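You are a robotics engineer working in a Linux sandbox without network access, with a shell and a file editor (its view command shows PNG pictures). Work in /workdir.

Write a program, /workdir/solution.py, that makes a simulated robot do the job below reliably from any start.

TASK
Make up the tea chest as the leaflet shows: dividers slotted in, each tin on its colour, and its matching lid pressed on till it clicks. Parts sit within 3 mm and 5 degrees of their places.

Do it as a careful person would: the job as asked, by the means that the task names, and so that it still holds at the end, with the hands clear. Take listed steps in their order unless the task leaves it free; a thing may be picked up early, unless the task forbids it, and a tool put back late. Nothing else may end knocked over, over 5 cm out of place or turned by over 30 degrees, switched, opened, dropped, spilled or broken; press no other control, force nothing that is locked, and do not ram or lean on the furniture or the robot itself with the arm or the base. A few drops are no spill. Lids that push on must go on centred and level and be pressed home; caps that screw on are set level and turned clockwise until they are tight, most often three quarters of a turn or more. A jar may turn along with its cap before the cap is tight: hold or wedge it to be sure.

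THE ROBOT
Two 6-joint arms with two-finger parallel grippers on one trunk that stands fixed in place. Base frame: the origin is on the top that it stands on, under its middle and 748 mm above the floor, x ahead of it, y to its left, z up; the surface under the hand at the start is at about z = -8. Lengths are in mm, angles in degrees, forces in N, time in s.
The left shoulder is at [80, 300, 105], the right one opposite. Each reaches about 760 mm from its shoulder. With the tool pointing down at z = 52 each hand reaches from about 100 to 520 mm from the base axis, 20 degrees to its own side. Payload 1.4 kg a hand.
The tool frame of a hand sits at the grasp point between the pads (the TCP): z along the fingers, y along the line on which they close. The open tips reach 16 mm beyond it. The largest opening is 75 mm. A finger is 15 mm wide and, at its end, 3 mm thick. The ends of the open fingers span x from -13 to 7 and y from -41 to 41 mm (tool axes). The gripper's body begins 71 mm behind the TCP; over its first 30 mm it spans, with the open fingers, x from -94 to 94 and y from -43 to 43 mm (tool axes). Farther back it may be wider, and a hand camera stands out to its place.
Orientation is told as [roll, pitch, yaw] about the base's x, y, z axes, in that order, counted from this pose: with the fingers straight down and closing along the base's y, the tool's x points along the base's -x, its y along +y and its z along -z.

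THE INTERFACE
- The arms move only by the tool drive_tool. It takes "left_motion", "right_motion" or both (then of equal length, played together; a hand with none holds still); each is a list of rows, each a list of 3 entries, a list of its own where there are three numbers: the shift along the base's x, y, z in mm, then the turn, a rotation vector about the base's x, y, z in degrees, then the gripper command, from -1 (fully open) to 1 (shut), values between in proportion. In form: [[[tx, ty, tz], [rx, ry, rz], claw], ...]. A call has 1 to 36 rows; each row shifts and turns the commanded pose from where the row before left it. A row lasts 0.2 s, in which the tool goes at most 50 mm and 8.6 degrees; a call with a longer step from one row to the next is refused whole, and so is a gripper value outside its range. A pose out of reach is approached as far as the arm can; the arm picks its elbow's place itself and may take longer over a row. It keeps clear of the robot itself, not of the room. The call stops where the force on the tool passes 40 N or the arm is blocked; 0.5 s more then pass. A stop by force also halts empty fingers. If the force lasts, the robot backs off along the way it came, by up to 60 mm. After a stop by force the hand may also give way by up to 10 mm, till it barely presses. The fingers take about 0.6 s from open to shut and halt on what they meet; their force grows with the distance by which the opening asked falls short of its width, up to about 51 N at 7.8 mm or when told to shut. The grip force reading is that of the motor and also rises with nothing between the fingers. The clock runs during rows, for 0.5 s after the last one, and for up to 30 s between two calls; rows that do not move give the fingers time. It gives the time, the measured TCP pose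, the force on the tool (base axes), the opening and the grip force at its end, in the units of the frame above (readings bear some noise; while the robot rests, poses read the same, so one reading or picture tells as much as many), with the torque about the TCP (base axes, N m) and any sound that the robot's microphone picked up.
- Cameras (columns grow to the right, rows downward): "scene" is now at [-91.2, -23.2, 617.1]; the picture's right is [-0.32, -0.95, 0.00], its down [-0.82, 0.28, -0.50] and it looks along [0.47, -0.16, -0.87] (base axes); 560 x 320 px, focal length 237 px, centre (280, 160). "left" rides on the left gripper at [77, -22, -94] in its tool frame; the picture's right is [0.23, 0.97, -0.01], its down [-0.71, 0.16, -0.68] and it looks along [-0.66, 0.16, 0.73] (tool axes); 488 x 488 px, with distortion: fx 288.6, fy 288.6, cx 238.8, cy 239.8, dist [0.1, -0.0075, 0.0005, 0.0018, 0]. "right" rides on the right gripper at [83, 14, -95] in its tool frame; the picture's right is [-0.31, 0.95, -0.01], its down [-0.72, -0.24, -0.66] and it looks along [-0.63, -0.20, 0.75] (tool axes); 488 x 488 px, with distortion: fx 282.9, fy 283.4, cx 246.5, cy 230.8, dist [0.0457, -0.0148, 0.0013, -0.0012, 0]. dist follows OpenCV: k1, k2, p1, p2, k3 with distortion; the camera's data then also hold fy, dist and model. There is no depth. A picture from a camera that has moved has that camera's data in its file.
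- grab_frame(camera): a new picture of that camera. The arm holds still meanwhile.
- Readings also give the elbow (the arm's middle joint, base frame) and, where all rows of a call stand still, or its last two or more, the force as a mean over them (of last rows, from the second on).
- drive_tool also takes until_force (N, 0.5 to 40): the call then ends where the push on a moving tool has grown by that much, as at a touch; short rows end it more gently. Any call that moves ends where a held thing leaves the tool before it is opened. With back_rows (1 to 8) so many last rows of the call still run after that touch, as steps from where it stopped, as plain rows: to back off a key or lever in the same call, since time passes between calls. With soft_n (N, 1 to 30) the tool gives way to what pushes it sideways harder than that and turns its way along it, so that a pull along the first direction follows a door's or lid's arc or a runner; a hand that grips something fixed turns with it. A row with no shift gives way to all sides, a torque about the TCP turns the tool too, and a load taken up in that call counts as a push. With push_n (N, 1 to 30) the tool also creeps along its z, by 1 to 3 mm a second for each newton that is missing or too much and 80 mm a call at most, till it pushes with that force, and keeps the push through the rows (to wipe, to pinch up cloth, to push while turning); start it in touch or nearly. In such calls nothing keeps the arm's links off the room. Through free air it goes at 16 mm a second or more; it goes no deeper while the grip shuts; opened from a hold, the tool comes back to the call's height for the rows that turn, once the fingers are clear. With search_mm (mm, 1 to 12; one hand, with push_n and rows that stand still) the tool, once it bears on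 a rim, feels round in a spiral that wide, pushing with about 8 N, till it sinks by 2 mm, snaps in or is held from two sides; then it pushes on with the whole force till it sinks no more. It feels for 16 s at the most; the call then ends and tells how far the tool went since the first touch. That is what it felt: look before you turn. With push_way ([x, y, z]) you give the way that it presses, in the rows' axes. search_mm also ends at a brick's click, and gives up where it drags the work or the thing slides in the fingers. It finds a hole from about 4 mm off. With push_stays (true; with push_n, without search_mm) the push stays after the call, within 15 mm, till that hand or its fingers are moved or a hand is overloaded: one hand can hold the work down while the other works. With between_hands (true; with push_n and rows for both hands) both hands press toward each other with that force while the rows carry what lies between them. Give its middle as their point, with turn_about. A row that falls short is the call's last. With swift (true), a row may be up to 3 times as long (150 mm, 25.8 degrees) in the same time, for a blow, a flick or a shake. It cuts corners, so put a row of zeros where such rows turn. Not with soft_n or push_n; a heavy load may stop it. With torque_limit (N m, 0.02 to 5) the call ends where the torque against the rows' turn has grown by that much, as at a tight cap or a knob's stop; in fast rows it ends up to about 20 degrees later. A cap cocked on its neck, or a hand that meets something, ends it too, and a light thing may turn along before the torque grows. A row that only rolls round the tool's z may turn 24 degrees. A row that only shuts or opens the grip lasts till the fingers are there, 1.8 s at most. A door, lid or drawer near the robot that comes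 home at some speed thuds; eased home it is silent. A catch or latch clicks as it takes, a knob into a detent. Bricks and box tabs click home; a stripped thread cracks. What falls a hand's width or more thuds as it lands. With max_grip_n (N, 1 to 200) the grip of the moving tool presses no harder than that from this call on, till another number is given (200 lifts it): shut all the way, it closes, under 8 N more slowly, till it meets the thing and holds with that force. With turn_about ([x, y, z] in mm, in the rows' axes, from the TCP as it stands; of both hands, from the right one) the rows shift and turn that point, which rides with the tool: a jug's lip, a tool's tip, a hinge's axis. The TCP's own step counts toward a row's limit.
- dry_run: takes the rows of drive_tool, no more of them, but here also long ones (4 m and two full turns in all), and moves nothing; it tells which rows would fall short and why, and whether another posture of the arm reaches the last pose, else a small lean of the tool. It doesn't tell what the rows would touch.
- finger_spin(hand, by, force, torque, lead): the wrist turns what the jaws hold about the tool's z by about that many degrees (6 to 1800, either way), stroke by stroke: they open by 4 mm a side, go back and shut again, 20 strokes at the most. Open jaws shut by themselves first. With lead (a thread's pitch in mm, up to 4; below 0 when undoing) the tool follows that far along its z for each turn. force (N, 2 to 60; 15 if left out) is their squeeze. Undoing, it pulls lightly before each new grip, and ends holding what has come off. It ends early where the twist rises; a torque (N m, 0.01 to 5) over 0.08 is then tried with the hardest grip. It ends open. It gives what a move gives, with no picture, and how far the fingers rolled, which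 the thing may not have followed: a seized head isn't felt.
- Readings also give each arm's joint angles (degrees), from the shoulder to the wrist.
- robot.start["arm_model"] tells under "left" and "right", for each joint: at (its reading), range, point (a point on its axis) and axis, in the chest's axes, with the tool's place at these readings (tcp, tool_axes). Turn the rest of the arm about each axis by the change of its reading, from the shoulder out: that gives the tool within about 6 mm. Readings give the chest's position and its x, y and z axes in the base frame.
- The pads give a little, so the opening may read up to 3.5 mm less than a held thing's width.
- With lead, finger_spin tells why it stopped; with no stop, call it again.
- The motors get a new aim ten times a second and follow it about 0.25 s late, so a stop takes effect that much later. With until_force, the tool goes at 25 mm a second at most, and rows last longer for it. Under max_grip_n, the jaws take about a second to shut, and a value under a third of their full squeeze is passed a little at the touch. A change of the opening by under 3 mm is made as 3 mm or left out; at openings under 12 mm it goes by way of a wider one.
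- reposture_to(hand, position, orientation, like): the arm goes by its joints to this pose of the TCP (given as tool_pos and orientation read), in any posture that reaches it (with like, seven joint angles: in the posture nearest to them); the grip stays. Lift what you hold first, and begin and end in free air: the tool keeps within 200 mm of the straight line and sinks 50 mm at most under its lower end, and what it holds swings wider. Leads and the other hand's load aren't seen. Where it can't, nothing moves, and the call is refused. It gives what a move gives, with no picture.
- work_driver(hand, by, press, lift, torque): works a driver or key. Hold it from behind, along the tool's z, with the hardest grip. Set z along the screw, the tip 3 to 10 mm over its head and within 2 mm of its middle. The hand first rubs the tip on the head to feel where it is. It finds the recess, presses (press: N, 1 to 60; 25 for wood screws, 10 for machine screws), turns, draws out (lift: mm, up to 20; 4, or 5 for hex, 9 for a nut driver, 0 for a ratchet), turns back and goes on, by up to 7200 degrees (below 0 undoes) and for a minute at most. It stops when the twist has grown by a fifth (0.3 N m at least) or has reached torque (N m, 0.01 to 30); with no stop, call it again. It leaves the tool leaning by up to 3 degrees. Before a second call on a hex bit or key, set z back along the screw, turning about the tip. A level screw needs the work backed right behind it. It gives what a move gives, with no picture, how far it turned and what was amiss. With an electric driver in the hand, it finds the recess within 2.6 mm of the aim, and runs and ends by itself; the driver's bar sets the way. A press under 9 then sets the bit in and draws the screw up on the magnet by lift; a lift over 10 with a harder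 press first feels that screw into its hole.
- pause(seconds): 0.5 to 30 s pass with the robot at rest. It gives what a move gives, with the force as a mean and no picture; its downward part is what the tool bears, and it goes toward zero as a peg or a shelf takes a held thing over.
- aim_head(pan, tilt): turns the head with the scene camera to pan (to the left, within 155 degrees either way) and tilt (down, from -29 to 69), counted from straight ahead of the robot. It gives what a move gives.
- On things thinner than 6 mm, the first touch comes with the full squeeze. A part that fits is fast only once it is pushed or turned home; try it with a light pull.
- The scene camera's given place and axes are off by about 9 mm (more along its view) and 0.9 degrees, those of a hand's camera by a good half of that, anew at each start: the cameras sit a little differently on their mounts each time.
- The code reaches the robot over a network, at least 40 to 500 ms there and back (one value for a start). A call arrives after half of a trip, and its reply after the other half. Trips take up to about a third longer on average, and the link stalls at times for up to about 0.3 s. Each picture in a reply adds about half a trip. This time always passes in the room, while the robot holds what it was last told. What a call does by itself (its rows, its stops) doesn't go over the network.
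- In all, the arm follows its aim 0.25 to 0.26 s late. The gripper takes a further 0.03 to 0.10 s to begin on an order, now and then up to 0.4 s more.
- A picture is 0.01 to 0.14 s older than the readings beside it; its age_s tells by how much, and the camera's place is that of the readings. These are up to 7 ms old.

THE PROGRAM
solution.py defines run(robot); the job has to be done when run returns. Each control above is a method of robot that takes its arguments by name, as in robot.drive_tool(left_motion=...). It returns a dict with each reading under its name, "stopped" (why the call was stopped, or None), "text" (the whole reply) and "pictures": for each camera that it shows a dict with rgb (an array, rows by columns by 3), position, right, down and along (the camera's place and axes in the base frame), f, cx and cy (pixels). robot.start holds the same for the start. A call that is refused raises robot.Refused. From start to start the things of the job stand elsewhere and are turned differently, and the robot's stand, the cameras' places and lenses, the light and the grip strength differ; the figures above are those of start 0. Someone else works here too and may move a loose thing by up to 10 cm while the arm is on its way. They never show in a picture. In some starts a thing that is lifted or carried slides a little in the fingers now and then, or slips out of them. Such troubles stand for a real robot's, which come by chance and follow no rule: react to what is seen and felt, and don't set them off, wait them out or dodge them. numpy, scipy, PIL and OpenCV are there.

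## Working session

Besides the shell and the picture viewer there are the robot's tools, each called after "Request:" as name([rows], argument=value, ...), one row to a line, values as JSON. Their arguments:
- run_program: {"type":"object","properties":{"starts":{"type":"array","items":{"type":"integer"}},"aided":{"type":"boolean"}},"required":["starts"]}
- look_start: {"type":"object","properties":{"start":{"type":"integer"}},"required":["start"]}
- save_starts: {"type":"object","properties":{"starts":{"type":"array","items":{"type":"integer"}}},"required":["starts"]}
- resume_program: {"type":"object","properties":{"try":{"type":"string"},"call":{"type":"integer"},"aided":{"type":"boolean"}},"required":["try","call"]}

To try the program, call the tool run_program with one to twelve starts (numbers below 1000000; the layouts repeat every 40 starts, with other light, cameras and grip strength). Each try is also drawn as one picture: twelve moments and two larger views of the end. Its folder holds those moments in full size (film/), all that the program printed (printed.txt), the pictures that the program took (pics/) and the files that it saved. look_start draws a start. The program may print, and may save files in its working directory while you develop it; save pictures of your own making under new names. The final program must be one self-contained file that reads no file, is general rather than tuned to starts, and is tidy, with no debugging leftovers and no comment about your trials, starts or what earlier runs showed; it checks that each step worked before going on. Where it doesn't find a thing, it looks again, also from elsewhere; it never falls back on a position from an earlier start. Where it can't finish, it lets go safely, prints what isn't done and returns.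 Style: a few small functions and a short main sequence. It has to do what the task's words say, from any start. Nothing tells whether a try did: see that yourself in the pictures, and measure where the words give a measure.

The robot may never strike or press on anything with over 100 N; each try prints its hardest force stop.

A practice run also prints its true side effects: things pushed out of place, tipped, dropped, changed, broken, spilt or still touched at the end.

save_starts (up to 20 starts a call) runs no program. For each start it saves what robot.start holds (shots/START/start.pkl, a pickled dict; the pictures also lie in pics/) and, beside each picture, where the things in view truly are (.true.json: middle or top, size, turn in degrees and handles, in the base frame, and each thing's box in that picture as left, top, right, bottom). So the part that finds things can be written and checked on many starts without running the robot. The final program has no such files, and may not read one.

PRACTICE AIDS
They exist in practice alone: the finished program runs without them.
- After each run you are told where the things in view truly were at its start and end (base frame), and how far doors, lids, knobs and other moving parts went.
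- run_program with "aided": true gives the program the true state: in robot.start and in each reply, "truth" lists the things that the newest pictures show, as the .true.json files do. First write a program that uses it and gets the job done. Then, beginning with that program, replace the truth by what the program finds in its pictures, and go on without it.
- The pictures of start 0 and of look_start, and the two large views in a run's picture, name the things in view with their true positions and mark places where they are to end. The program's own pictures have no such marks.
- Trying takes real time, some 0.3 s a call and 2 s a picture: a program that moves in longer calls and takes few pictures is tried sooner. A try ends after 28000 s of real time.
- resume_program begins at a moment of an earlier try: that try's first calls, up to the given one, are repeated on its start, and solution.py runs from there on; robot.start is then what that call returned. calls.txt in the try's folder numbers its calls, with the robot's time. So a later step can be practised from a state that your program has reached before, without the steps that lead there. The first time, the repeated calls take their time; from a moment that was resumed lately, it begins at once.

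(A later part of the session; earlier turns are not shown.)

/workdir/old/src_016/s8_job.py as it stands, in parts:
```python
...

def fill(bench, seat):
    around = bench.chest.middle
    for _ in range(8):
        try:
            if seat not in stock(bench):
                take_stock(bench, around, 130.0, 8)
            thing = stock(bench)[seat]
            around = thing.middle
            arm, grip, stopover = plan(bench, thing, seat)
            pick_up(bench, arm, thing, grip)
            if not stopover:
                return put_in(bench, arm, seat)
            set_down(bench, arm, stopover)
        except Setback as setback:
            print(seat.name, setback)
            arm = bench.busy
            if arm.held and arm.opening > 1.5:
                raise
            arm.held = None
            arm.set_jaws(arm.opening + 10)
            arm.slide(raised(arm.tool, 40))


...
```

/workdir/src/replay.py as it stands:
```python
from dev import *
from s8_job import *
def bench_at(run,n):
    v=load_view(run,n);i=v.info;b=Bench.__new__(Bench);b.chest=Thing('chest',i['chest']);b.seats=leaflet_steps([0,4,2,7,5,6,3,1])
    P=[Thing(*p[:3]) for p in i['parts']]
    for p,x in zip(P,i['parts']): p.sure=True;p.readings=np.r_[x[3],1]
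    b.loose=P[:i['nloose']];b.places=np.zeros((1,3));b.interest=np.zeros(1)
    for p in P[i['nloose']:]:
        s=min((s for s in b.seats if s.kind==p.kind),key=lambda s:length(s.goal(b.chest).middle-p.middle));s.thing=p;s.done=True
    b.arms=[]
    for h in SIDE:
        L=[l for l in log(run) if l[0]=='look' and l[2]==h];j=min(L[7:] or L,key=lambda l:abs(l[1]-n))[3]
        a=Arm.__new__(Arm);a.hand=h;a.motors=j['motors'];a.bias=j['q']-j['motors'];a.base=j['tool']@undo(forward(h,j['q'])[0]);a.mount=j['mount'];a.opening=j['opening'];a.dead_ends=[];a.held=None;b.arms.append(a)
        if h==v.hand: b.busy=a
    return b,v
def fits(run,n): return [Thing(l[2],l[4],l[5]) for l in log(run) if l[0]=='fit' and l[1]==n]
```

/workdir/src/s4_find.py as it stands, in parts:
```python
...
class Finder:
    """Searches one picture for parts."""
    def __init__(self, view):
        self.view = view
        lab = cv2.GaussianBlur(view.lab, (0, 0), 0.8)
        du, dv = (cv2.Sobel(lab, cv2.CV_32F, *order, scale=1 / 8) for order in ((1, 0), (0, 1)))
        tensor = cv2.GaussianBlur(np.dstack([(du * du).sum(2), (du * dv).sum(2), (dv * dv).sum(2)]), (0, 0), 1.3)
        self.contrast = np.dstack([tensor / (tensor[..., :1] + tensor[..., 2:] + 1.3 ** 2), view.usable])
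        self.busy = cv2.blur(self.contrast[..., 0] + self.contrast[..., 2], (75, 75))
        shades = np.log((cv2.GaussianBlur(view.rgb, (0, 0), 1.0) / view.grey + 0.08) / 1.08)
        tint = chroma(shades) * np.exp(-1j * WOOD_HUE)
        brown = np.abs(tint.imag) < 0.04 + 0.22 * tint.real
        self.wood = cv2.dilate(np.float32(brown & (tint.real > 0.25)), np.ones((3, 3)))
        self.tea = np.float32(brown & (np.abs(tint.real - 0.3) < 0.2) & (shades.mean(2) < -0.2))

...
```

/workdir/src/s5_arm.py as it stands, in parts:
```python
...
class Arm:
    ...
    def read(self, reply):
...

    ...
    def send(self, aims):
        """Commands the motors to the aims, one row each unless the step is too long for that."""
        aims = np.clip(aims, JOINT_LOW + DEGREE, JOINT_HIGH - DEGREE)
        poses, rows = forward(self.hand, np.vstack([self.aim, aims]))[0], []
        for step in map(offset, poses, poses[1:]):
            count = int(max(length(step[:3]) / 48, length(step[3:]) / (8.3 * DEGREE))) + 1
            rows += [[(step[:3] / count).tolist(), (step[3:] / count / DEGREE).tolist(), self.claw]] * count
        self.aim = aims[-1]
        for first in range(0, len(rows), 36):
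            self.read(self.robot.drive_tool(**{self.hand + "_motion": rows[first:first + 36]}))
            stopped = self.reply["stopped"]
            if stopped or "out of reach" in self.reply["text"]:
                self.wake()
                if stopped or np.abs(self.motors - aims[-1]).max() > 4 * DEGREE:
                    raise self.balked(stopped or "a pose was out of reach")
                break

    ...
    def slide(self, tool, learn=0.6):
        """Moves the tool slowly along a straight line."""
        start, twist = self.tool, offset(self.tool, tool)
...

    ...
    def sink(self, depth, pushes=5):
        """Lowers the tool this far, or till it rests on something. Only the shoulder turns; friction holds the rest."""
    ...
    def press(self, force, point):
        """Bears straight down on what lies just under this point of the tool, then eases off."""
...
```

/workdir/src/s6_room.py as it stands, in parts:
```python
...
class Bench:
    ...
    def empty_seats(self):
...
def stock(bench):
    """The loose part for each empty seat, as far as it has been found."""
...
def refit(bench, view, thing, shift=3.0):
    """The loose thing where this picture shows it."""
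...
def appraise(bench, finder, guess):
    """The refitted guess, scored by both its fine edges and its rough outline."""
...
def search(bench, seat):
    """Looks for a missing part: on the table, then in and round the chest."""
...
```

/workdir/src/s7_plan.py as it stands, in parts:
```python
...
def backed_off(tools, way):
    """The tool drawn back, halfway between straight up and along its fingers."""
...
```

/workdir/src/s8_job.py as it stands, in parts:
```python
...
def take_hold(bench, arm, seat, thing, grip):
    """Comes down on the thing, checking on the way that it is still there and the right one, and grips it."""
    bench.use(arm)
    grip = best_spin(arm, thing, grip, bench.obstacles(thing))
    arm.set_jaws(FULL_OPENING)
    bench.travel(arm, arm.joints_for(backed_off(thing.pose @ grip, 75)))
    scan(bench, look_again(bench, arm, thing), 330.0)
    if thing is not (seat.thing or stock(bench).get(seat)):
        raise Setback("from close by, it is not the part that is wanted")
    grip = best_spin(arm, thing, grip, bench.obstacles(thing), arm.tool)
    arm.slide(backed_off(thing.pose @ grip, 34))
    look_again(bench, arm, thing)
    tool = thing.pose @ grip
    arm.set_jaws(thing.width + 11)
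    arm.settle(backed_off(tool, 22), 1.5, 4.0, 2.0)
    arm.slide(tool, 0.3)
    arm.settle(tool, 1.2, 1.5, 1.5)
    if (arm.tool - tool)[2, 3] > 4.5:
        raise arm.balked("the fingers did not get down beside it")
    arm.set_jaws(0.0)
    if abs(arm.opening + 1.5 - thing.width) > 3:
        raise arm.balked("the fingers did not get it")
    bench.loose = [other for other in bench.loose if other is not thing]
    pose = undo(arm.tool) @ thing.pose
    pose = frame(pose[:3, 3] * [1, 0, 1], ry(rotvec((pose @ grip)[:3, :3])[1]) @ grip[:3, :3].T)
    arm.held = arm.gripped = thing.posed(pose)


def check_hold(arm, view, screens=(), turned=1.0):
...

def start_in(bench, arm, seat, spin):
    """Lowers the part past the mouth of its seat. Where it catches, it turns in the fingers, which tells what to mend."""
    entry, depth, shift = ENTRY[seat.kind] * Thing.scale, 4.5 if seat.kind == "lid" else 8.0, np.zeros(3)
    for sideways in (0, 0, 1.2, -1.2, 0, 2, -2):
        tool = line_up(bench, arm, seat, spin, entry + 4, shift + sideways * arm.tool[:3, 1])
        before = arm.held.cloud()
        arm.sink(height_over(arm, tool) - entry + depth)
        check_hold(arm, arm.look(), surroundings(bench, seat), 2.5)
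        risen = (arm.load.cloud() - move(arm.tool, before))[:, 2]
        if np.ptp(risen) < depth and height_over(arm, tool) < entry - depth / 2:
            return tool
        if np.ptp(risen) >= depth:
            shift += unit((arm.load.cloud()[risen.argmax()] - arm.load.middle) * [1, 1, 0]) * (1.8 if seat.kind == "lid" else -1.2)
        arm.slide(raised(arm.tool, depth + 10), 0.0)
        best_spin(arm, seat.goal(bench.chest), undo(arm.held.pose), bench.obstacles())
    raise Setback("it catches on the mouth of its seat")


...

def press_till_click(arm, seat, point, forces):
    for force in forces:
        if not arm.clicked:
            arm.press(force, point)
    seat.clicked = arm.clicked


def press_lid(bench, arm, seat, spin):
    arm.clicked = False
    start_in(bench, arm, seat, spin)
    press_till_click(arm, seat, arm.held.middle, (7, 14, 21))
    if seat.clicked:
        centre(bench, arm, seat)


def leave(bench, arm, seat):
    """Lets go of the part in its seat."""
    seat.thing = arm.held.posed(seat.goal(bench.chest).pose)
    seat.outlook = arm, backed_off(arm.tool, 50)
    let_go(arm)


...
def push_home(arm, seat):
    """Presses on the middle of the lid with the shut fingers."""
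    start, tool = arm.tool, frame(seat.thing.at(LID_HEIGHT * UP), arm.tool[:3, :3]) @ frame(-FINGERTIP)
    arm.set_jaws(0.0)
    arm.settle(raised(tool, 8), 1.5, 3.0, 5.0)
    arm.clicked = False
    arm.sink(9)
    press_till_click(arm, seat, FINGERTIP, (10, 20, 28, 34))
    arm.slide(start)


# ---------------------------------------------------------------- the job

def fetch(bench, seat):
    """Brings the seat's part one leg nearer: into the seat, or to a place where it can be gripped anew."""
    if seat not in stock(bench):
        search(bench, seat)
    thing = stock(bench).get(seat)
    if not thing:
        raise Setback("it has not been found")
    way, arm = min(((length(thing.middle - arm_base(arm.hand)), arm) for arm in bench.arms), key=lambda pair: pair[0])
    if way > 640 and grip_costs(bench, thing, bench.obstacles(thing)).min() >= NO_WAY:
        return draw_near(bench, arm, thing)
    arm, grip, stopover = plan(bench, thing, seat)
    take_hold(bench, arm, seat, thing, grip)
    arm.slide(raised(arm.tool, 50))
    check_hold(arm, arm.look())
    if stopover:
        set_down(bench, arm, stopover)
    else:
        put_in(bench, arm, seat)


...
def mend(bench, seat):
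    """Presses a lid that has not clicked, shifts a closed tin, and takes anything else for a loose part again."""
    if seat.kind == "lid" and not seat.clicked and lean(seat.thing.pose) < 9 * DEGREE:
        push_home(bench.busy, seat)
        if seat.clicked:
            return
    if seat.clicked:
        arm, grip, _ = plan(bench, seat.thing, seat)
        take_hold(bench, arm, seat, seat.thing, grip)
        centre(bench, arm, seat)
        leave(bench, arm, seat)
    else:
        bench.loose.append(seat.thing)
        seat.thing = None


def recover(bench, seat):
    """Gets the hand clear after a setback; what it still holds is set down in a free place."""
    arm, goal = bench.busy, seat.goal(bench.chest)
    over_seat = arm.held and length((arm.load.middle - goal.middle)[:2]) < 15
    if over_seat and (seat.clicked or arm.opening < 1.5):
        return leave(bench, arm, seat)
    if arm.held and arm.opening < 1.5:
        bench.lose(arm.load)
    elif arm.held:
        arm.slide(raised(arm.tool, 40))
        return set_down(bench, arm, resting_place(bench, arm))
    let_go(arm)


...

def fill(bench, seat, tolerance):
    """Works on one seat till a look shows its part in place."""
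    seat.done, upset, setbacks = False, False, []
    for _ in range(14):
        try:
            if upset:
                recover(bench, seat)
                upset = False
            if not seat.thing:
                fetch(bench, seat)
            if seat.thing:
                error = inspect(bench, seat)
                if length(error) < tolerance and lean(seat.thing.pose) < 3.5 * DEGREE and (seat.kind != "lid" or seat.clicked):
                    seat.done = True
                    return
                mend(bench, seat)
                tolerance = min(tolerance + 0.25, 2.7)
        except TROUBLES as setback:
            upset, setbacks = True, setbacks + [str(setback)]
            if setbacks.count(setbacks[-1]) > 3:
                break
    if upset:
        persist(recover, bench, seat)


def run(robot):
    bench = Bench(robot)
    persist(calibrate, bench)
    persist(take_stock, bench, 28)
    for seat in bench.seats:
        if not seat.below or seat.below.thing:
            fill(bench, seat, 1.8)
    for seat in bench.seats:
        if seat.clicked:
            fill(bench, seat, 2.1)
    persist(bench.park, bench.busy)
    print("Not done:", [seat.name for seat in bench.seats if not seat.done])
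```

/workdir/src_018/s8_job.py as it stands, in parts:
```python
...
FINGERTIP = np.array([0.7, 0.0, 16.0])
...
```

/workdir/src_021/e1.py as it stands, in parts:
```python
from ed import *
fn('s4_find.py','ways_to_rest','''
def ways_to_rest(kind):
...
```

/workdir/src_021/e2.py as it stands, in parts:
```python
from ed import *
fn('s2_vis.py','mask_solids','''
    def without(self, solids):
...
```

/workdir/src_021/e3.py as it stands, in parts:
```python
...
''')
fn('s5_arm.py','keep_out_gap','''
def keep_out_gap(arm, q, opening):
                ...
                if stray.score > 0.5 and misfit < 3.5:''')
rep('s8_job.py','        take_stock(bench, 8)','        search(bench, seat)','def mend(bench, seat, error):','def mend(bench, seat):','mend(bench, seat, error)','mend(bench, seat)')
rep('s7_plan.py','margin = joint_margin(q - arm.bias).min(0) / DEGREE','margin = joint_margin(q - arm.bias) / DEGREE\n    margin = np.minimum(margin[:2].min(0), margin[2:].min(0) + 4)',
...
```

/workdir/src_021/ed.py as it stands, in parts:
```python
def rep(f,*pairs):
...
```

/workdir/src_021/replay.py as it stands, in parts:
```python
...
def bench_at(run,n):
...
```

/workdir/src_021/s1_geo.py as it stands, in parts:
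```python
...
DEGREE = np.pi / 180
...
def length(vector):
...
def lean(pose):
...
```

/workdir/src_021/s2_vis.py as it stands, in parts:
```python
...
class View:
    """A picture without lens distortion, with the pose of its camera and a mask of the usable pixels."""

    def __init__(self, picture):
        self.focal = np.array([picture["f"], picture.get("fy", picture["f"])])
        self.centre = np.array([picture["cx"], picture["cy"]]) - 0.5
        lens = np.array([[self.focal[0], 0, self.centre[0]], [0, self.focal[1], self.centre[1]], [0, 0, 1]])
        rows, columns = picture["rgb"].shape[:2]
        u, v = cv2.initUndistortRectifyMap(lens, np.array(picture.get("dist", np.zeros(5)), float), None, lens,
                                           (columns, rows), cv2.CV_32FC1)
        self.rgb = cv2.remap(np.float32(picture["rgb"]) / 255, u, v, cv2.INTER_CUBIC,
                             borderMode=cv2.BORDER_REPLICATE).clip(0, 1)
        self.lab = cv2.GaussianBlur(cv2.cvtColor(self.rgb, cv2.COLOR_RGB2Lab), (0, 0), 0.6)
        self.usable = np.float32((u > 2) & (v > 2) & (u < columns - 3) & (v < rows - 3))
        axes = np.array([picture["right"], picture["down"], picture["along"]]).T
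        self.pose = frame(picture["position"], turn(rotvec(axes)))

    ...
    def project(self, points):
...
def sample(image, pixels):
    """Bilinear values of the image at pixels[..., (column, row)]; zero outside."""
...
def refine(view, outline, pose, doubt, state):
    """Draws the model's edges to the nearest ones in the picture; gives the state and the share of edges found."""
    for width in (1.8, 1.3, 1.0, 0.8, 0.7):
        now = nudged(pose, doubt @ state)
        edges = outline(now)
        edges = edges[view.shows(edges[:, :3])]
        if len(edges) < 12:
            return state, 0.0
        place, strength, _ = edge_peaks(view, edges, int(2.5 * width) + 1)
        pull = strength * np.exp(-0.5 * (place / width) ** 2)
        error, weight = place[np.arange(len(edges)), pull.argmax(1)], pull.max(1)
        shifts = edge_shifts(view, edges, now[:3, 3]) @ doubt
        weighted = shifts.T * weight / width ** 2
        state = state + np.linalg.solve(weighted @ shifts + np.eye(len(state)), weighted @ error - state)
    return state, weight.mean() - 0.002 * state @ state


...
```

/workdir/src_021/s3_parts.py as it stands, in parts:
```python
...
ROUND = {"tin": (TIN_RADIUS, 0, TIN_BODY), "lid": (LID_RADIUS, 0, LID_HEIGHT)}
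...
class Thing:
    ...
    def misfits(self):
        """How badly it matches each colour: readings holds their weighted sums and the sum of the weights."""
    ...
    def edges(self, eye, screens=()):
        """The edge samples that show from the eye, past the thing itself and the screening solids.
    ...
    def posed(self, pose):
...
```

```bash
cd /workdir/src; export OMP_NUM_THREADS=1; cat > t_glare.py <<'E'
from replay import *
for n in (76,101,364,366,390,413):
    b,v=bench_at('021_start30',n);t=min(b.loose,key=lambda t:length(t.middle-[264,-165,6]));F=Finder(v);f=refit(b,v,t);print(n,round(f.score,2),round(appraise(b,F,t).score,2),end='; ')
print()
E
python t_glare.py; python - <<'E'
from ed import *
rep('s2_vis.py','''        axes = np.array([picture["right"]''','''        self.glare = np.float32(cv2.erode(self.lab[..., 0], np.ones((5, 5))) > 97)
        axes = np.array([picture["right"]''','with the pose of its camera and a mask of the usable pixels','with the pose of its camera and masks of the usable and the blown-out pixels',
'''    return state, weight.mean() - 0.002 * state @ state''','''    return state, np.maximum(weight, 0.35 * sample(view.glare, view.project(edges[:, :3]))).mean() - 0.002 * state @ state''')
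rep('s4_find.py','1.3 ** 2), view.usable])','1.3 ** 2), view.usable * (1 - view.glare)])')
rep('s5_arm.py','''            self.read(self.robot.drive_tool(**{self.hand + "_motion": rows[first:first + 36]}))
            stopped = self.reply["stopped"]
''','''            try:
                self.read(self.robot.drive_tool(**{self.hand + "_motion": rows[first:first + 36]}))
                stopped = self.reply["stopped"]
            except self.robot.Refused:
                stopped = "a move was refused"
''')
rep('s8_job.py','''    arm.held = arm.gripped = thing.posed(pose)
''','''    arm.held = arm.gripped = thing.posed(pose)
    arm.clicked = False
''','''def press_till_click(arm, seat, point, forces):
    for force in forces:
        if not arm.clicked:
            arm.press(force, point)
    seat.clicked = arm.clicked
''','''def press_till_click(arm, point, forces):
    for force in forces:
        if not arm.clicked:
            arm.press(force, point)
''','''    arm.clicked = False
    start_in(bench, arm, seat, spin)
    press_till_click(arm, seat, arm.held.middle, (7, 14, 21))
    if seat.clicked:
''','''    start_in(bench, arm, seat, spin)
    press_till_click(arm, arm.held.middle, (7, 14, 21))
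    if arm.clicked:
''','''    seat.outlook = arm, backed_off(arm.tool, 50)
''','''    seat.outlook = arm, backed_off(arm.tool, 50)
    seat.clicked |= seat.kind == "lid" and arm.clicked
''','''    arm.sink(9)
    press_till_click(arm, seat, FINGERTIP, (10, 20, 28, 34))
    arm.slide(start)''','''    try:
        arm.sink(9)
        press_till_click(arm, FINGERTIP, (10, 20, 28, 34))
    finally:
        seat.clicked = arm.clicked
    arm.slide(start)''','''    if seat not in stock(bench):
        search(bench, seat)
''','''    for missing in bench.empty_seats():
        found = stock(bench)
        confusable = seat in found and missing.kind == seat.kind in ROUND and found[seat].misfits[missing.colour] < 1.5
        if missing not in found and (missing is seat or confusable):
            search(bench, missing)
''','''    if seat.clicked:
        arm, grip, _ = plan''','''    if seat.clicked or (seat.kind == "tin" and lean(seat.thing.pose) < 3.5 * DEGREE):
        arm, grip, _ = plan''','shifts a closed tin,','shifts an upright tin,','if over_seat and (seat.clicked or arm.opening < 1.5):','if over_seat and (seat.thing or arm.clicked or arm.opening < 1.5):',
'''def fill(bench, seat, tolerance):''','''def fill(bench, seat, tolerance=1.8):''','''    for seat in bench.seats:
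        if not seat.below or seat.below.thing:
            fill(bench, seat, 1.8)
''','''    for _, seats in itertools.groupby(bench.seats, lambda seat: seat.kind):
        for seat in 2 * list(seats):
            if not seat.done and (not seat.below or seat.below.thing):
                fill(bench, seat)
''','fill(bench, seat, 2.1)','fill(bench, seat)','min(tolerance + 0.25, 2.7)','min(tolerance + 0.2, 2.7)')
E
python t_glare.py; cat t_search.py; cat t_stray.py | head -30; cat t_mock.py
```

```text
76 0.54 0.53; 101 0.5 0.51; 364 0.52 0.56; 366 0.5 0.54; 390 0.55 0.55; 413 0.6 0.63; 
76 0.6 0.58; 101 0.6 0.6; 364 0.6 0.63; 366 0.59 0.62; 390 0.64 0.64; 413 0.63 0.65; 
import sys;sys.path.insert(0,'/workdir');import solution
sys.modules['s8_job']=sys.modules['s3_parts']=solution
from replay import *
from multiprocessing import Pool
def one(a):
    s,n,name=a;run=f'020_start{s}';V=[bench_at(run,k)[1] for k in range(n-7,n+1)];b,_=bench_at(run,n);O=[];solution.say=lambda *a:O.append(' '.join(map(str,a)))
    T=[t for l in log(run) if l[0]=='truth' for t in l[1] if t['name']==name+' tea tin'][-1];seat=[x for x in b.seats if x.name==name+' tin'][0]
    solution.take_stock=lambda b,n:V;b.in_chest=np.zeros(1);search(b,seat);t=stock(b).get(seat)
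    try: t and plan(b,t,seat)
    except Setback: pass
    return f"{s} true {b.chest.local(T['centre']).round()} t{T['tilt']} "+'\n    '.join(O)
if __name__=='__main__':
    with Pool(2) as p: print(*p.map(one,[(24,63,'red'),(27,63,'red')],1),sep='\n')
from replay import *
import sys,time,re
from multiprocessing import Pool
def one(a):
    run,name,n=a;ns=range(n-7,n+1);run=run.replace('_','_start');name+=' tea tin'*(' ' not in name)
    T=[(l[2],t) for l in log(run) if l[0]=='truth' for t in l[1] if t['name']==name];kind=kind_of(T[0][1])
    V=[bench_at(run,n)[1] for n in ns];b,_=bench_at(run,ns[-1]);t=min(T,key=lambda x:abs(x[0]-ns[3]))[1];col=COLOURS.index(name.split()[0])
    b.loose=[x for x in b.loose if x.kind in ROUND];t0=time.time();R=[cross_checked(b,s,V) for v in V for s in strays(b,v,kind)];M=lambda s:s.sure*s.score-.04*min(s.misfits[col],4);R.sort(key=lambda r:-M(r))
    f=lambda s:f"| e{length(s.middle-t['centre']):.0f} ln{lean(s.pose)/DEGREE:.0f} M{M(s):.2f} s{s.score:.2f} b{s.misfit:.1f} n{len(s.all)} p{np.mean([min(paint_match(v,s),4) for v in V if v.shows(s.cloud()).mean()>.6]):.1f}"
    near=[s for s in R if length(s.middle-t['centre'])<18];good=[s for s in near if abs(lean(s.pose)/DEGREE-t['tilt'])<8]
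    return f"{run[:4]+run[9:]} t{t['tilt']} {time.time()-t0:.0f}s "+' '.join(f(X[0]) if X else '| -' for X in(good,[s for s in near if s not in good],[s for s in R if s not in near]))
if __name__=='__main__':
    C=[(f'019_{s}','red',n) for s,n in((21,71),(23,71),(24,90),(25,63))]+[('017_6','black',120),('018_12','red',99),('018_12','red',107),('017_0','orange',187)]+[(f'020_{s}',c,n) for s,n,c in [(21,83,'red'),(23,110,'yellow'),(24,63,'red'),(25,95,'yellow'),(26,114,'yellow'),(27,63,'red')]]
    with Pool(2) as p: print(*p.map(one,C,1),sep='\n')
# smoke test: runs the s8 code on a mock arm that repeats one logged picture
from replay import *
import s8_job,traceback
class Rb:
    Refused=KeyError
def mock(run,n):
    b,v=bench_at(run,n);v.rgb=np.float32(v.rgb)
    for a in b.arms:
        a.leads,a.kicks=np.array([-FRICTION,FRICTION]),np.array([FRICTION,FRICTION])*1.4;a.aim=a.motors;a.claw=1;a.clicked=False;a.grey=v.grey
        def send(aims,a=a):
            for x in aims: a.motors=np.clip(a.motors,x-FRICTION,x+FRICTION)
            a.aim=aims[-1]
        a.send=send;a.look=lambda **k:copy.deepcopy(v)
    return b,v
for run,n in(('017_start8',216),('017_start0',38),('017_start3',int(sys.argv[1]) if (sys:=__import__('sys')).argv[1:] else 90)):
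    b,v=mock(run,n);a=b.busy;h=fits(run,n)[0];a.held=a.gripped=h.posed(undo(a.tool)@h.pose)
    seat=min((s for s in b.seats if s.kind==h.kind),key=lambda s:length((s.goal(b.chest).middle-h.middle)[:2]))
    for name,f in (('put_in',lambda:put_in(b,a,seat)),('start_in',lambda:start_in(b,a,seat,frame(axes=rz(rotvec((undo(seat.goal(b.chest).pose)@h.pose)[:3,:3])[2])))),('centre',lambda:centre(b,a,seat)),('leave',lambda:leave(b,a,seat)),('inspect',lambda:inspect(b,seat))):
        a.motors=v.info['motors'];a.held=a.gripped=h.posed(undo(a.tool)@h.pose)
        try: f();print(h.kind,name,'ok')
        except Setback as e: print(h.kind,name,e)
        except Exception: traceback.print_exc()
```

```bash
cd /workdir/src; export OMP_NUM_THREADS=1; ls; wc -l s[1-9]_*.py; (time python t_mock.py) 2>&1 | tail -20
```

```text
col.pkl
dbg.py
dev.py
drop.py
e1.py
e2.py
e3.py
e4.py
e5.py
ed.py
fake.py
grey.pkl
p_dry.py
plot.py
replay.py
s1_geo.py
s2_vis.py
s3_parts.py
s4_find.py
s5_arm.py
s6_room.py
s7_plan.py
s8_job.py
sb.py
score.py
show.py
slips.py
t.py
t2.py
t3.py
t_21.py
t_bundle.py
t_cal.py
t_col.py
t_col2.py
t_col3.py
t_col4.py
t_div.py
t_dry.py
t_dry2.py
t_dry3.py
t_dry4.py
t_dry5.py
t_find.py
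t_glare.py
t_grey.py
t_insp.py
t_leaf.py
t_lid.py
t_merge.py
t_mock.py
t_plan.py
t_s3.py
t_scan.py
t_search.py
t_stray.py
t_stray2.py
t_tin.py
tin.pkl
where.py
x1.py
x2.py
x3.py
  220 s1_geo.py
  190 s2_vis.py
  136 s3_parts.py
  256 s4_find.py
  222 s5_arm.py
  366 s6_room.py
  129 s7_plan.py
  374 s8_job.py
 1893 total
lid put_in ok
lid start_in ok
lid centre ok
lid leave ok
lid inspect ok
short put_in ok
short start_in ok
short centre ok
short leave ok
short inspect ok
tin put_in it does not sit well in the fingers
tin start_in it does not sit well in the fingers
tin centre ok
tin leave ok
tin inspect it is not in its seat

real	0m12.656s
user	0m12.472s
sys	0m0.152s
```

```bash
cd /workdir/src; cat s8_job.py
```

```text
from s7_plan import *  #DEV


# ---------------------------------------------------------------- handling the parts

def look_again(bench, arm, thing):
    """Brings the thing's pose up to date from close by; gives the picture."""
    view = arm.look()
    found = refit(bench, view, thing)
    if found.score < 0.5:
        bench.lose(thing)
        scan(bench, view)
        raise Setback("it is no longer where it was")
    thing.pose, thing.readings = found.pose, found.readings
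    return view


def take_hold(bench, arm, seat, thing, grip):
    """Comes down on the thing, checking on the way that it is still there and the right one, and grips it."""
    bench.use(arm)
    grip = best_spin(arm, thing, grip, bench.obstacles(thing))
    arm.set_jaws(FULL_OPENING)
    bench.travel(arm, arm.joints_for(backed_off(thing.pose @ grip, 75)))
    scan(bench, look_again(bench, arm, thing), 330.0)
    if thing is not (seat.thing or stock(bench).get(seat)):
        raise Setback("from close by, it is not the part that is wanted")
    grip = best_spin(arm, thing, grip, bench.obstacles(thing), arm.tool)
    arm.slide(backed_off(thing.pose @ grip, 34))
    look_again(bench, arm, thing)
    tool = thing.pose @ grip
    arm.set_jaws(thing.width + 11)
    arm.settle(backed_off(tool, 22), 1.5, 4.0, 2.0)
    arm.slide(tool, 0.3)
    arm.settle(tool, 1.2, 1.5, 1.5)
    if (arm.tool - tool)[2, 3] > 4.5:
        raise arm.balked("the fingers did not get down beside it")
    arm.set_jaws(0.0)
    if abs(arm.opening + 1.5 - thing.width) > 3:
        raise arm.balked("the fingers did not get it")
    bench.loose = [other for other in bench.loose if other is not thing]
    pose = undo(arm.tool) @ thing.pose
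    pose = frame(pose[:3, 3] * [1, 0, 1], ry(rotvec((pose @ grip)[:3, :3])[1]) @ grip[:3, :3].T)
    arm.held = arm.gripped = thing.posed(pose)
    arm.clicked = False


def check_hold(arm, view, screens=(), turned=1.0):
    """Measures how the held thing sits between the fingers, where it may have slid or, if it was pushed, turned."""
    thing, flat = arm.held.posed(arm.tool @ arm.gripped.pose), arm.held.kind in DIVIDER_HALF
    lever, play = thing.pose[:3, 3] - move(arm.tool, PAD), 0.5 if flat else 0.02
    steady, slid = (doubt_of(np.array([shift, 0.5, shift]), np.array([play, degrees, play]), lever, arm.tool[:3, :3])
                    for shift, degrees in ((1.0, 1.6 * play), (5.5 / turned, (2.5 if flat else 5.0) * turned)))
    found = second_opinion(view, thing, thing.fitted(view, steady, screens, 2), slid, screens, 0.045 if flat else 0.1)
    if found.score < 0.25 or arm.opening < thing.width - 4.5 + flat * 1.5:
        raise Setback("it does not sit well in the fingers")
    arm.held = found.posed(undo(arm.tool) @ found.pose)
    if length(found.cloud() - thing.cloud()).max() > 4:
        arm.gripped = arm.held


def let_go(arm):
    """Opens the fingers a little and draws them back."""
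    width, arm.held = min(arm.opening + 2, arm.held.width if arm.held else FULL_OPENING), None
    arm.set_jaws(width + 8)
    arm.slide(backed_off(arm.tool, 50))


def set_down(bench, arm, place):
    tool = place.pose @ best_spin(arm, place, undo(arm.held.pose), bench.obstacles())
    bench.travel(arm, arm.joints_for(raised(tool, 45)))
    arm.settle(raised(tool, 4), 3.0, 3.0, 3.0)
    arm.slide(raised(tool, -3), 0.0)
    bench.loose.append(arm.load.posed(frame((arm.load.middle - place.middle) * [1, 1, 0]) @ place.pose))
    let_go(arm)


def draw_near(bench, arm, thing):
    """Hooks the shut fingers over the far side of a part that lies too far off for a grip, and pulls it in."""
    out = unit((thing.middle - arm_base(arm.hand)) * [1, 1, 0])
    tip = thing.middle * [1, 1, 0] + (thing.width / 2 + 12) * out + (thing.cloud()[:, 2].max() - 6) * UP
    tools = frame(tip, rz(np.arctan2(out[1], out[0])) @ ry(127 * DEGREE) @ rz(np.array([95, -95]) * DEGREE)) @ frame(-FINGERTIP)
    costs = pose_costs(arm, tools, -9, bench.obstacles(thing))
    if costs.min() >= NO_WAY:
        raise Setback("it lies out of reach")
    tool, pull = tools[costs.argmin()], frame(-50 * out)
    bench.use(arm)
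    arm.set_jaws(0.0)
    bench.travel(arm, arm.joints_for(raised(tool, 35)))
    for pose in (tool, pull @ tool, raised(pull @ tool, 50)):
        arm.slide(pose, 0.0)
    thing.pose = pull @ thing.pose


# ---------------------------------------------------------------- putting the parts in

ENTRY = {"long": RIM, "short": RIM, "tin": DIVIDER_HEIGHT, "lid": TIN_HEIGHT - LID_SEAT}


def register(bench, view, screens=()):
    """Corrects the view's pose by the chest in it; gives the transform from true poses to those that the arm reads."""
    chest = bench.sight_chest(view, screens=screens)
    if chest.score < 0.45:
        raise Setback("the chest does not show")
    misreading = chest.pose @ undo(bench.chest.pose)
    view.pose = undo(misreading) @ view.pose
    return misreading


def sight_seated(bench, view, seat, thing, screens=()):
    """The part in this seat, where a registered view shows it."""
    screens = solids_of([bench.chest] + bench.parts(seat.thing)) + list(screens)
    goal, shift = seat.goal(bench.chest), 2.0 if seat.kind in ROUND else 0.4
    thing = thing.posed(frame((thing.middle - goal.middle) * [1, 1, 0]) @ goal.pose)
    thing.snug = seat.kind == "lid"
    found = upright_fit(view, thing, shift, screens)
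    found.snug = thing.snug = seat.clicked
    return second_opinion(view, thing, found, doubt_of(np.array([shift, shift, 3]), 2 + 2 * shift), screens, 0.1)


def surroundings(bench, seat):
    return solids_of([bench.chest] + bench.parts(seat.below and seat.below.thing))


def take_aim(bench, arm, seat, spin):
    """Looks at the held part and its seat together; gives the tool's pose for the seated part."""
    view = arm.look()
    check_hold(arm, view, surroundings(bench, seat))
    misreading, goal = register(bench, view, arm.load.solids()), seat.goal(bench.chest).pose
    if seat.kind == "lid":
        tin = sight_seated(bench, view, seat.below, seat.below.thing, arm.load.posed(undo(misreading) @ arm.load.pose).solids())
        goal[:3, 3] = (tin if tin.score > 0.45 and lean(tin.pose) < 0.5 * DEGREE else seat.below.thing).at(LID_SEAT * UP)
    return misreading @ goal @ spin @ undo(arm.held.pose)


def line_up(bench, arm, seat, spin, height, shift=np.zeros(3)):
    """Holds the part exactly over its seat at this height; gives the tool's pose for the seated part."""
    for _ in range(4):
        tool, before = frame(shift) @ take_aim(bench, arm, seat, spin), arm.motors
        arm.settle(raised(tool, height), 0.45, 1.8, 2.0 if seat.kind in ROUND else 0.3, arm.held.pose[:3, 3])
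        if np.abs(arm.motors - before).max() < (0.8 if seat.kind == "tin" else 0.3) * DEGREE:
            break
    return tool


def height_over(arm, tool):
    return (arm.load.pose - tool @ arm.held.pose)[2, 3]


def start_in(bench, arm, seat, spin):
    """Lowers the part past the mouth of its seat. Where it catches, it turns in the fingers, which tells what to mend."""
    entry, depth, shift = ENTRY[seat.kind] * Thing.scale, 4.5 if seat.kind == "lid" else 8.0, np.zeros(3)
    for sideways in (0, 0, 1.2, -1.2, 0, 2, -2):
        tool = line_up(bench, arm, seat, spin, entry + 4, shift + sideways * arm.tool[:3, 1])
        before = arm.held.cloud()
        arm.sink(height_over(arm, tool) - entry + depth)
        check_hold(arm, arm.look(), surroundings(bench, seat), 2.5)
        risen = (arm.load.cloud() - move(arm.tool, before))[:, 2]
        if np.ptp(risen) < depth and height_over(arm, tool) < entry - depth / 2:
            return tool
        if np.ptp(risen) >= depth:
            shift += unit((arm.load.cloud()[risen.argmax()] - arm.load.middle) * [1, 1, 0]) * (1.8 if seat.kind == "lid" else -1.2)
        arm.slide(raised(arm.tool, depth + 10), 0.0)
        best_spin(arm, seat.goal(bench.chest), undo(arm.held.pose), bench.obstacles())
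    raise Setback("it catches on the mouth of its seat")


def slot_divider(bench, arm, seat, spin):
    for _ in range(3):
        tool = start_in(bench, arm, seat, spin)
        arm.slide(tool, 0.0)
        for force in (2, 7, 15):
            if height_over(arm, tool) > 0.8:
                arm.press(force, PAD)
        if height_over(arm, tool) < 5:
            return
        arm.slide(raised(tool, 60))
        check_hold(arm, arm.look(), turned=5.0)
    raise Setback("it sticks in its slots")


def ease_down(arm, tool, foot):
    """Sets a tin gently on the floor, with its foot, a point of the tool, where this pose has it."""
    arm.settle(arm.hovering(tool, 3.5), 0.4, 1.5, 2.0, foot)
    arm.sink(move(arm.tool - tool, foot)[2] + 0.7, 1)


def centre(bench, arm, seat):
    """Lets a tin, held by its body or its lid, stand free, and shifts it till it stands in the middle of its cell."""
    goal = seat.goal(bench.chest)
    seat.thing = arm.held.posed(goal.pose)
    for tolerance in (1.1, 1.2, 1.4):
        arm.set_jaws(seat.thing.width + 8)
        view = arm.look()
        found = sight_seated(bench, view, seat, arm.load.posed(undo(register(bench, view)) @ arm.load.pose))
        error = (found.middle - goal.middle) * [1, 1, 0]
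        if length(error) < tolerance or found.score < 0.42:
            return
        tool, foot = frame(-error) @ arm.tool, move(undo(arm.tool), arm.load.at(-seat.position[2] * UP))
        arm.set_jaws(0.0)
        arm.slide(raised(tool, 5), 0.0)
        ease_down(arm, tool, foot)


def stand_tin(bench, arm, seat, spin):
    arm.slide(raised(line_up(bench, arm, seat, spin, DIVIDER_HEIGHT * Thing.scale + 8), 5))
    ease_down(arm, take_aim(bench, arm, seat, spin), arm.held.pose[:3, 3])
    centre(bench, arm, seat)


def press_till_click(arm, point, forces):
    for force in forces:
        if not arm.clicked:
            arm.press(force, point)


def press_lid(bench, arm, seat, spin):
    start_in(bench, arm, seat, spin)
    press_till_click(arm, arm.held.middle, (7, 14, 21))
    if arm.clicked:
        centre(bench, arm, seat)


def leave(bench, arm, seat):
    """Lets go of the part in its seat."""
    seat.thing = arm.held.posed(seat.goal(bench.chest).pose)
    seat.outlook = arm, backed_off(arm.tool, 50)
    seat.clicked |= seat.kind == "lid" and arm.clicked
    let_go(arm)


def put_in(bench, arm, seat):
    """Takes the held part to its seat and leaves it there."""
    goal = seat.goal(bench.chest)
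    grip = best_spin(arm, goal, undo(arm.held.pose), bench.obstacles())
    bench.travel(arm, arm.joints_for(raised(goal.pose @ grip, ENTRY[seat.kind] + 28)))
    arm.slide(raised(goal.pose @ grip, ENTRY[seat.kind] + 15))
    {"tin": stand_tin, "lid": press_lid}.get(seat.kind, slot_divider)(bench, arm, seat, grip @ arm.held.pose)
    leave(bench, arm, seat)


def push_home(arm, seat):
    """Presses on the middle of the lid with the shut fingers."""
    start, tool = arm.tool, frame(seat.thing.at(LID_HEIGHT * UP), arm.tool[:3, :3]) @ frame(-FINGERTIP)
    arm.set_jaws(0.0)
    arm.settle(raised(tool, 8), 1.5, 3.0, 5.0)
    arm.clicked = False
    try:
        arm.sink(9)
        press_till_click(arm, FINGERTIP, (10, 20, 28, 34))
    finally:
        seat.clicked = arm.clicked
    arm.slide(start)


# ---------------------------------------------------------------- the job

def fetch(bench, seat):
    """Brings the seat's part one leg nearer: into the seat, or to a place where it can be gripped anew."""
    for missing in bench.empty_seats():
        found = stock(bench)
        confusable = seat in found and missing.kind == seat.kind in ROUND and found[seat].misfits[missing.colour] < 1.5
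        if missing not in found and (missing is seat or confusable):
            search(bench, missing)
    thing = stock(bench).get(seat)
    if not thing:
        raise Setback("it has not been found")
    way, arm = min(((length(thing.middle - arm_base(arm.hand)), arm) for arm in bench.arms), key=lambda pair: pair[0])
    if way > 640 and grip_costs(bench, thing, bench.obstacles(thing)).min() >= NO_WAY:
        return draw_near(bench, arm, thing)
    arm, grip, stopover = plan(bench, thing, seat)
    take_hold(bench, arm, seat, thing, grip)
    arm.slide(raised(arm.tool, 50))
    check_hold(arm, arm.look())
    if stopover:
        set_down(bench, arm, stopover)
    else:
        put_in(bench, arm, seat)


def inspect(bench, seat):
    """Looks at the part in its seat; gives how far it is from its place."""
    arm, tool = seat.outlook
    bench.use(arm)
    if length(offset(arm.tool, tool)) > 12:
        bench.travel(arm, arm.joints_for(tool))
    arm.set_jaws(FULL_OPENING)
    view = arm.look()
    register(bench, view)
    found = sight_seated(bench, view, seat, seat.thing)
    if found.score < 0.4 and not seat.clicked:
        bench.lose(seat.thing)
        seat.thing = None
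        raise Setback("it is not in its seat")
    seat.thing = found
    return found.middle - seat.goal(bench.chest).middle


def mend(bench, seat):
    """Presses a lid that has not clicked, shifts an upright tin, and takes anything else for a loose part again."""
    if seat.kind == "lid" and not seat.clicked and lean(seat.thing.pose) < 9 * DEGREE:
        push_home(bench.busy, seat)
        if seat.clicked:
            return
    if seat.clicked or (seat.kind == "tin" and lean(seat.thing.pose) < 3.5 * DEGREE):
        arm, grip, _ = plan(bench, seat.thing, seat)
        take_hold(bench, arm, seat, seat.thing, grip)
        centre(bench, arm, seat)
        leave(bench, arm, seat)
    else:
        bench.loose.append(seat.thing)
        seat.thing = None


def recover(bench, seat):
    """Gets the hand clear after a setback; what it still holds is set down in a free place."""
    arm, goal = bench.busy, seat.goal(bench.chest)
    over_seat = arm.held and length((arm.load.middle - goal.middle)[:2]) < 15
    if over_seat and (seat.thing or arm.clicked or arm.opening < 1.5):
        return leave(bench, arm, seat)
    if arm.held and arm.opening < 1.5:
        bench.lose(arm.load)
    elif arm.held:
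        arm.slide(raised(arm.tool, 40))
        return set_down(bench, arm, resting_place(bench, arm))
    let_go(arm)


def persist(step, *arguments):
    """Tries a step up to three times."""
    for _ in range(3):
        try:
            return step(*arguments)
        except TROUBLES as setback:
            print(f"Setback in {step.__name__}: {setback}")


def fill(bench, seat, tolerance=1.8):
    """Works on one seat till a look shows its part in place."""
    seat.done, upset, setbacks = False, False, []
    for _ in range(14):
        try:
            if upset:
                recover(bench, seat)
                upset = False
            if not seat.thing:
                fetch(bench, seat)
            if seat.thing:
                error = inspect(bench, seat)
                if length(error) < tolerance and lean(seat.thing.pose) < 3.5 * DEGREE and (seat.kind != "lid" or seat.clicked):
                    seat.done = True
                    return
                mend(bench, seat)
                tolerance = min(tolerance + 0.2, 2.7)
        except TROUBLES as setback:
            upset, setbacks = True, setbacks + [str(setback)]
            if setbacks.count(setbacks[-1]) > 3:
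                break
    if upset:
        persist(recover, bench, seat)


def run(robot):
    bench = Bench(robot)
    persist(calibrate, bench)
    persist(take_stock, bench, 28)
    for _, seats in itertools.groupby(bench.seats, lambda seat: seat.kind):
        for seat in 2 * list(seats):
            if not seat.done and (not seat.below or seat.below.thing):
                fill(bench, seat)
    for seat in bench.seats:
        if seat.clicked:
            fill(bench, seat)
    persist(bench.park, bench.busy)
    print("Not done:", [seat.name for seat in bench.seats if not seat.done])
```

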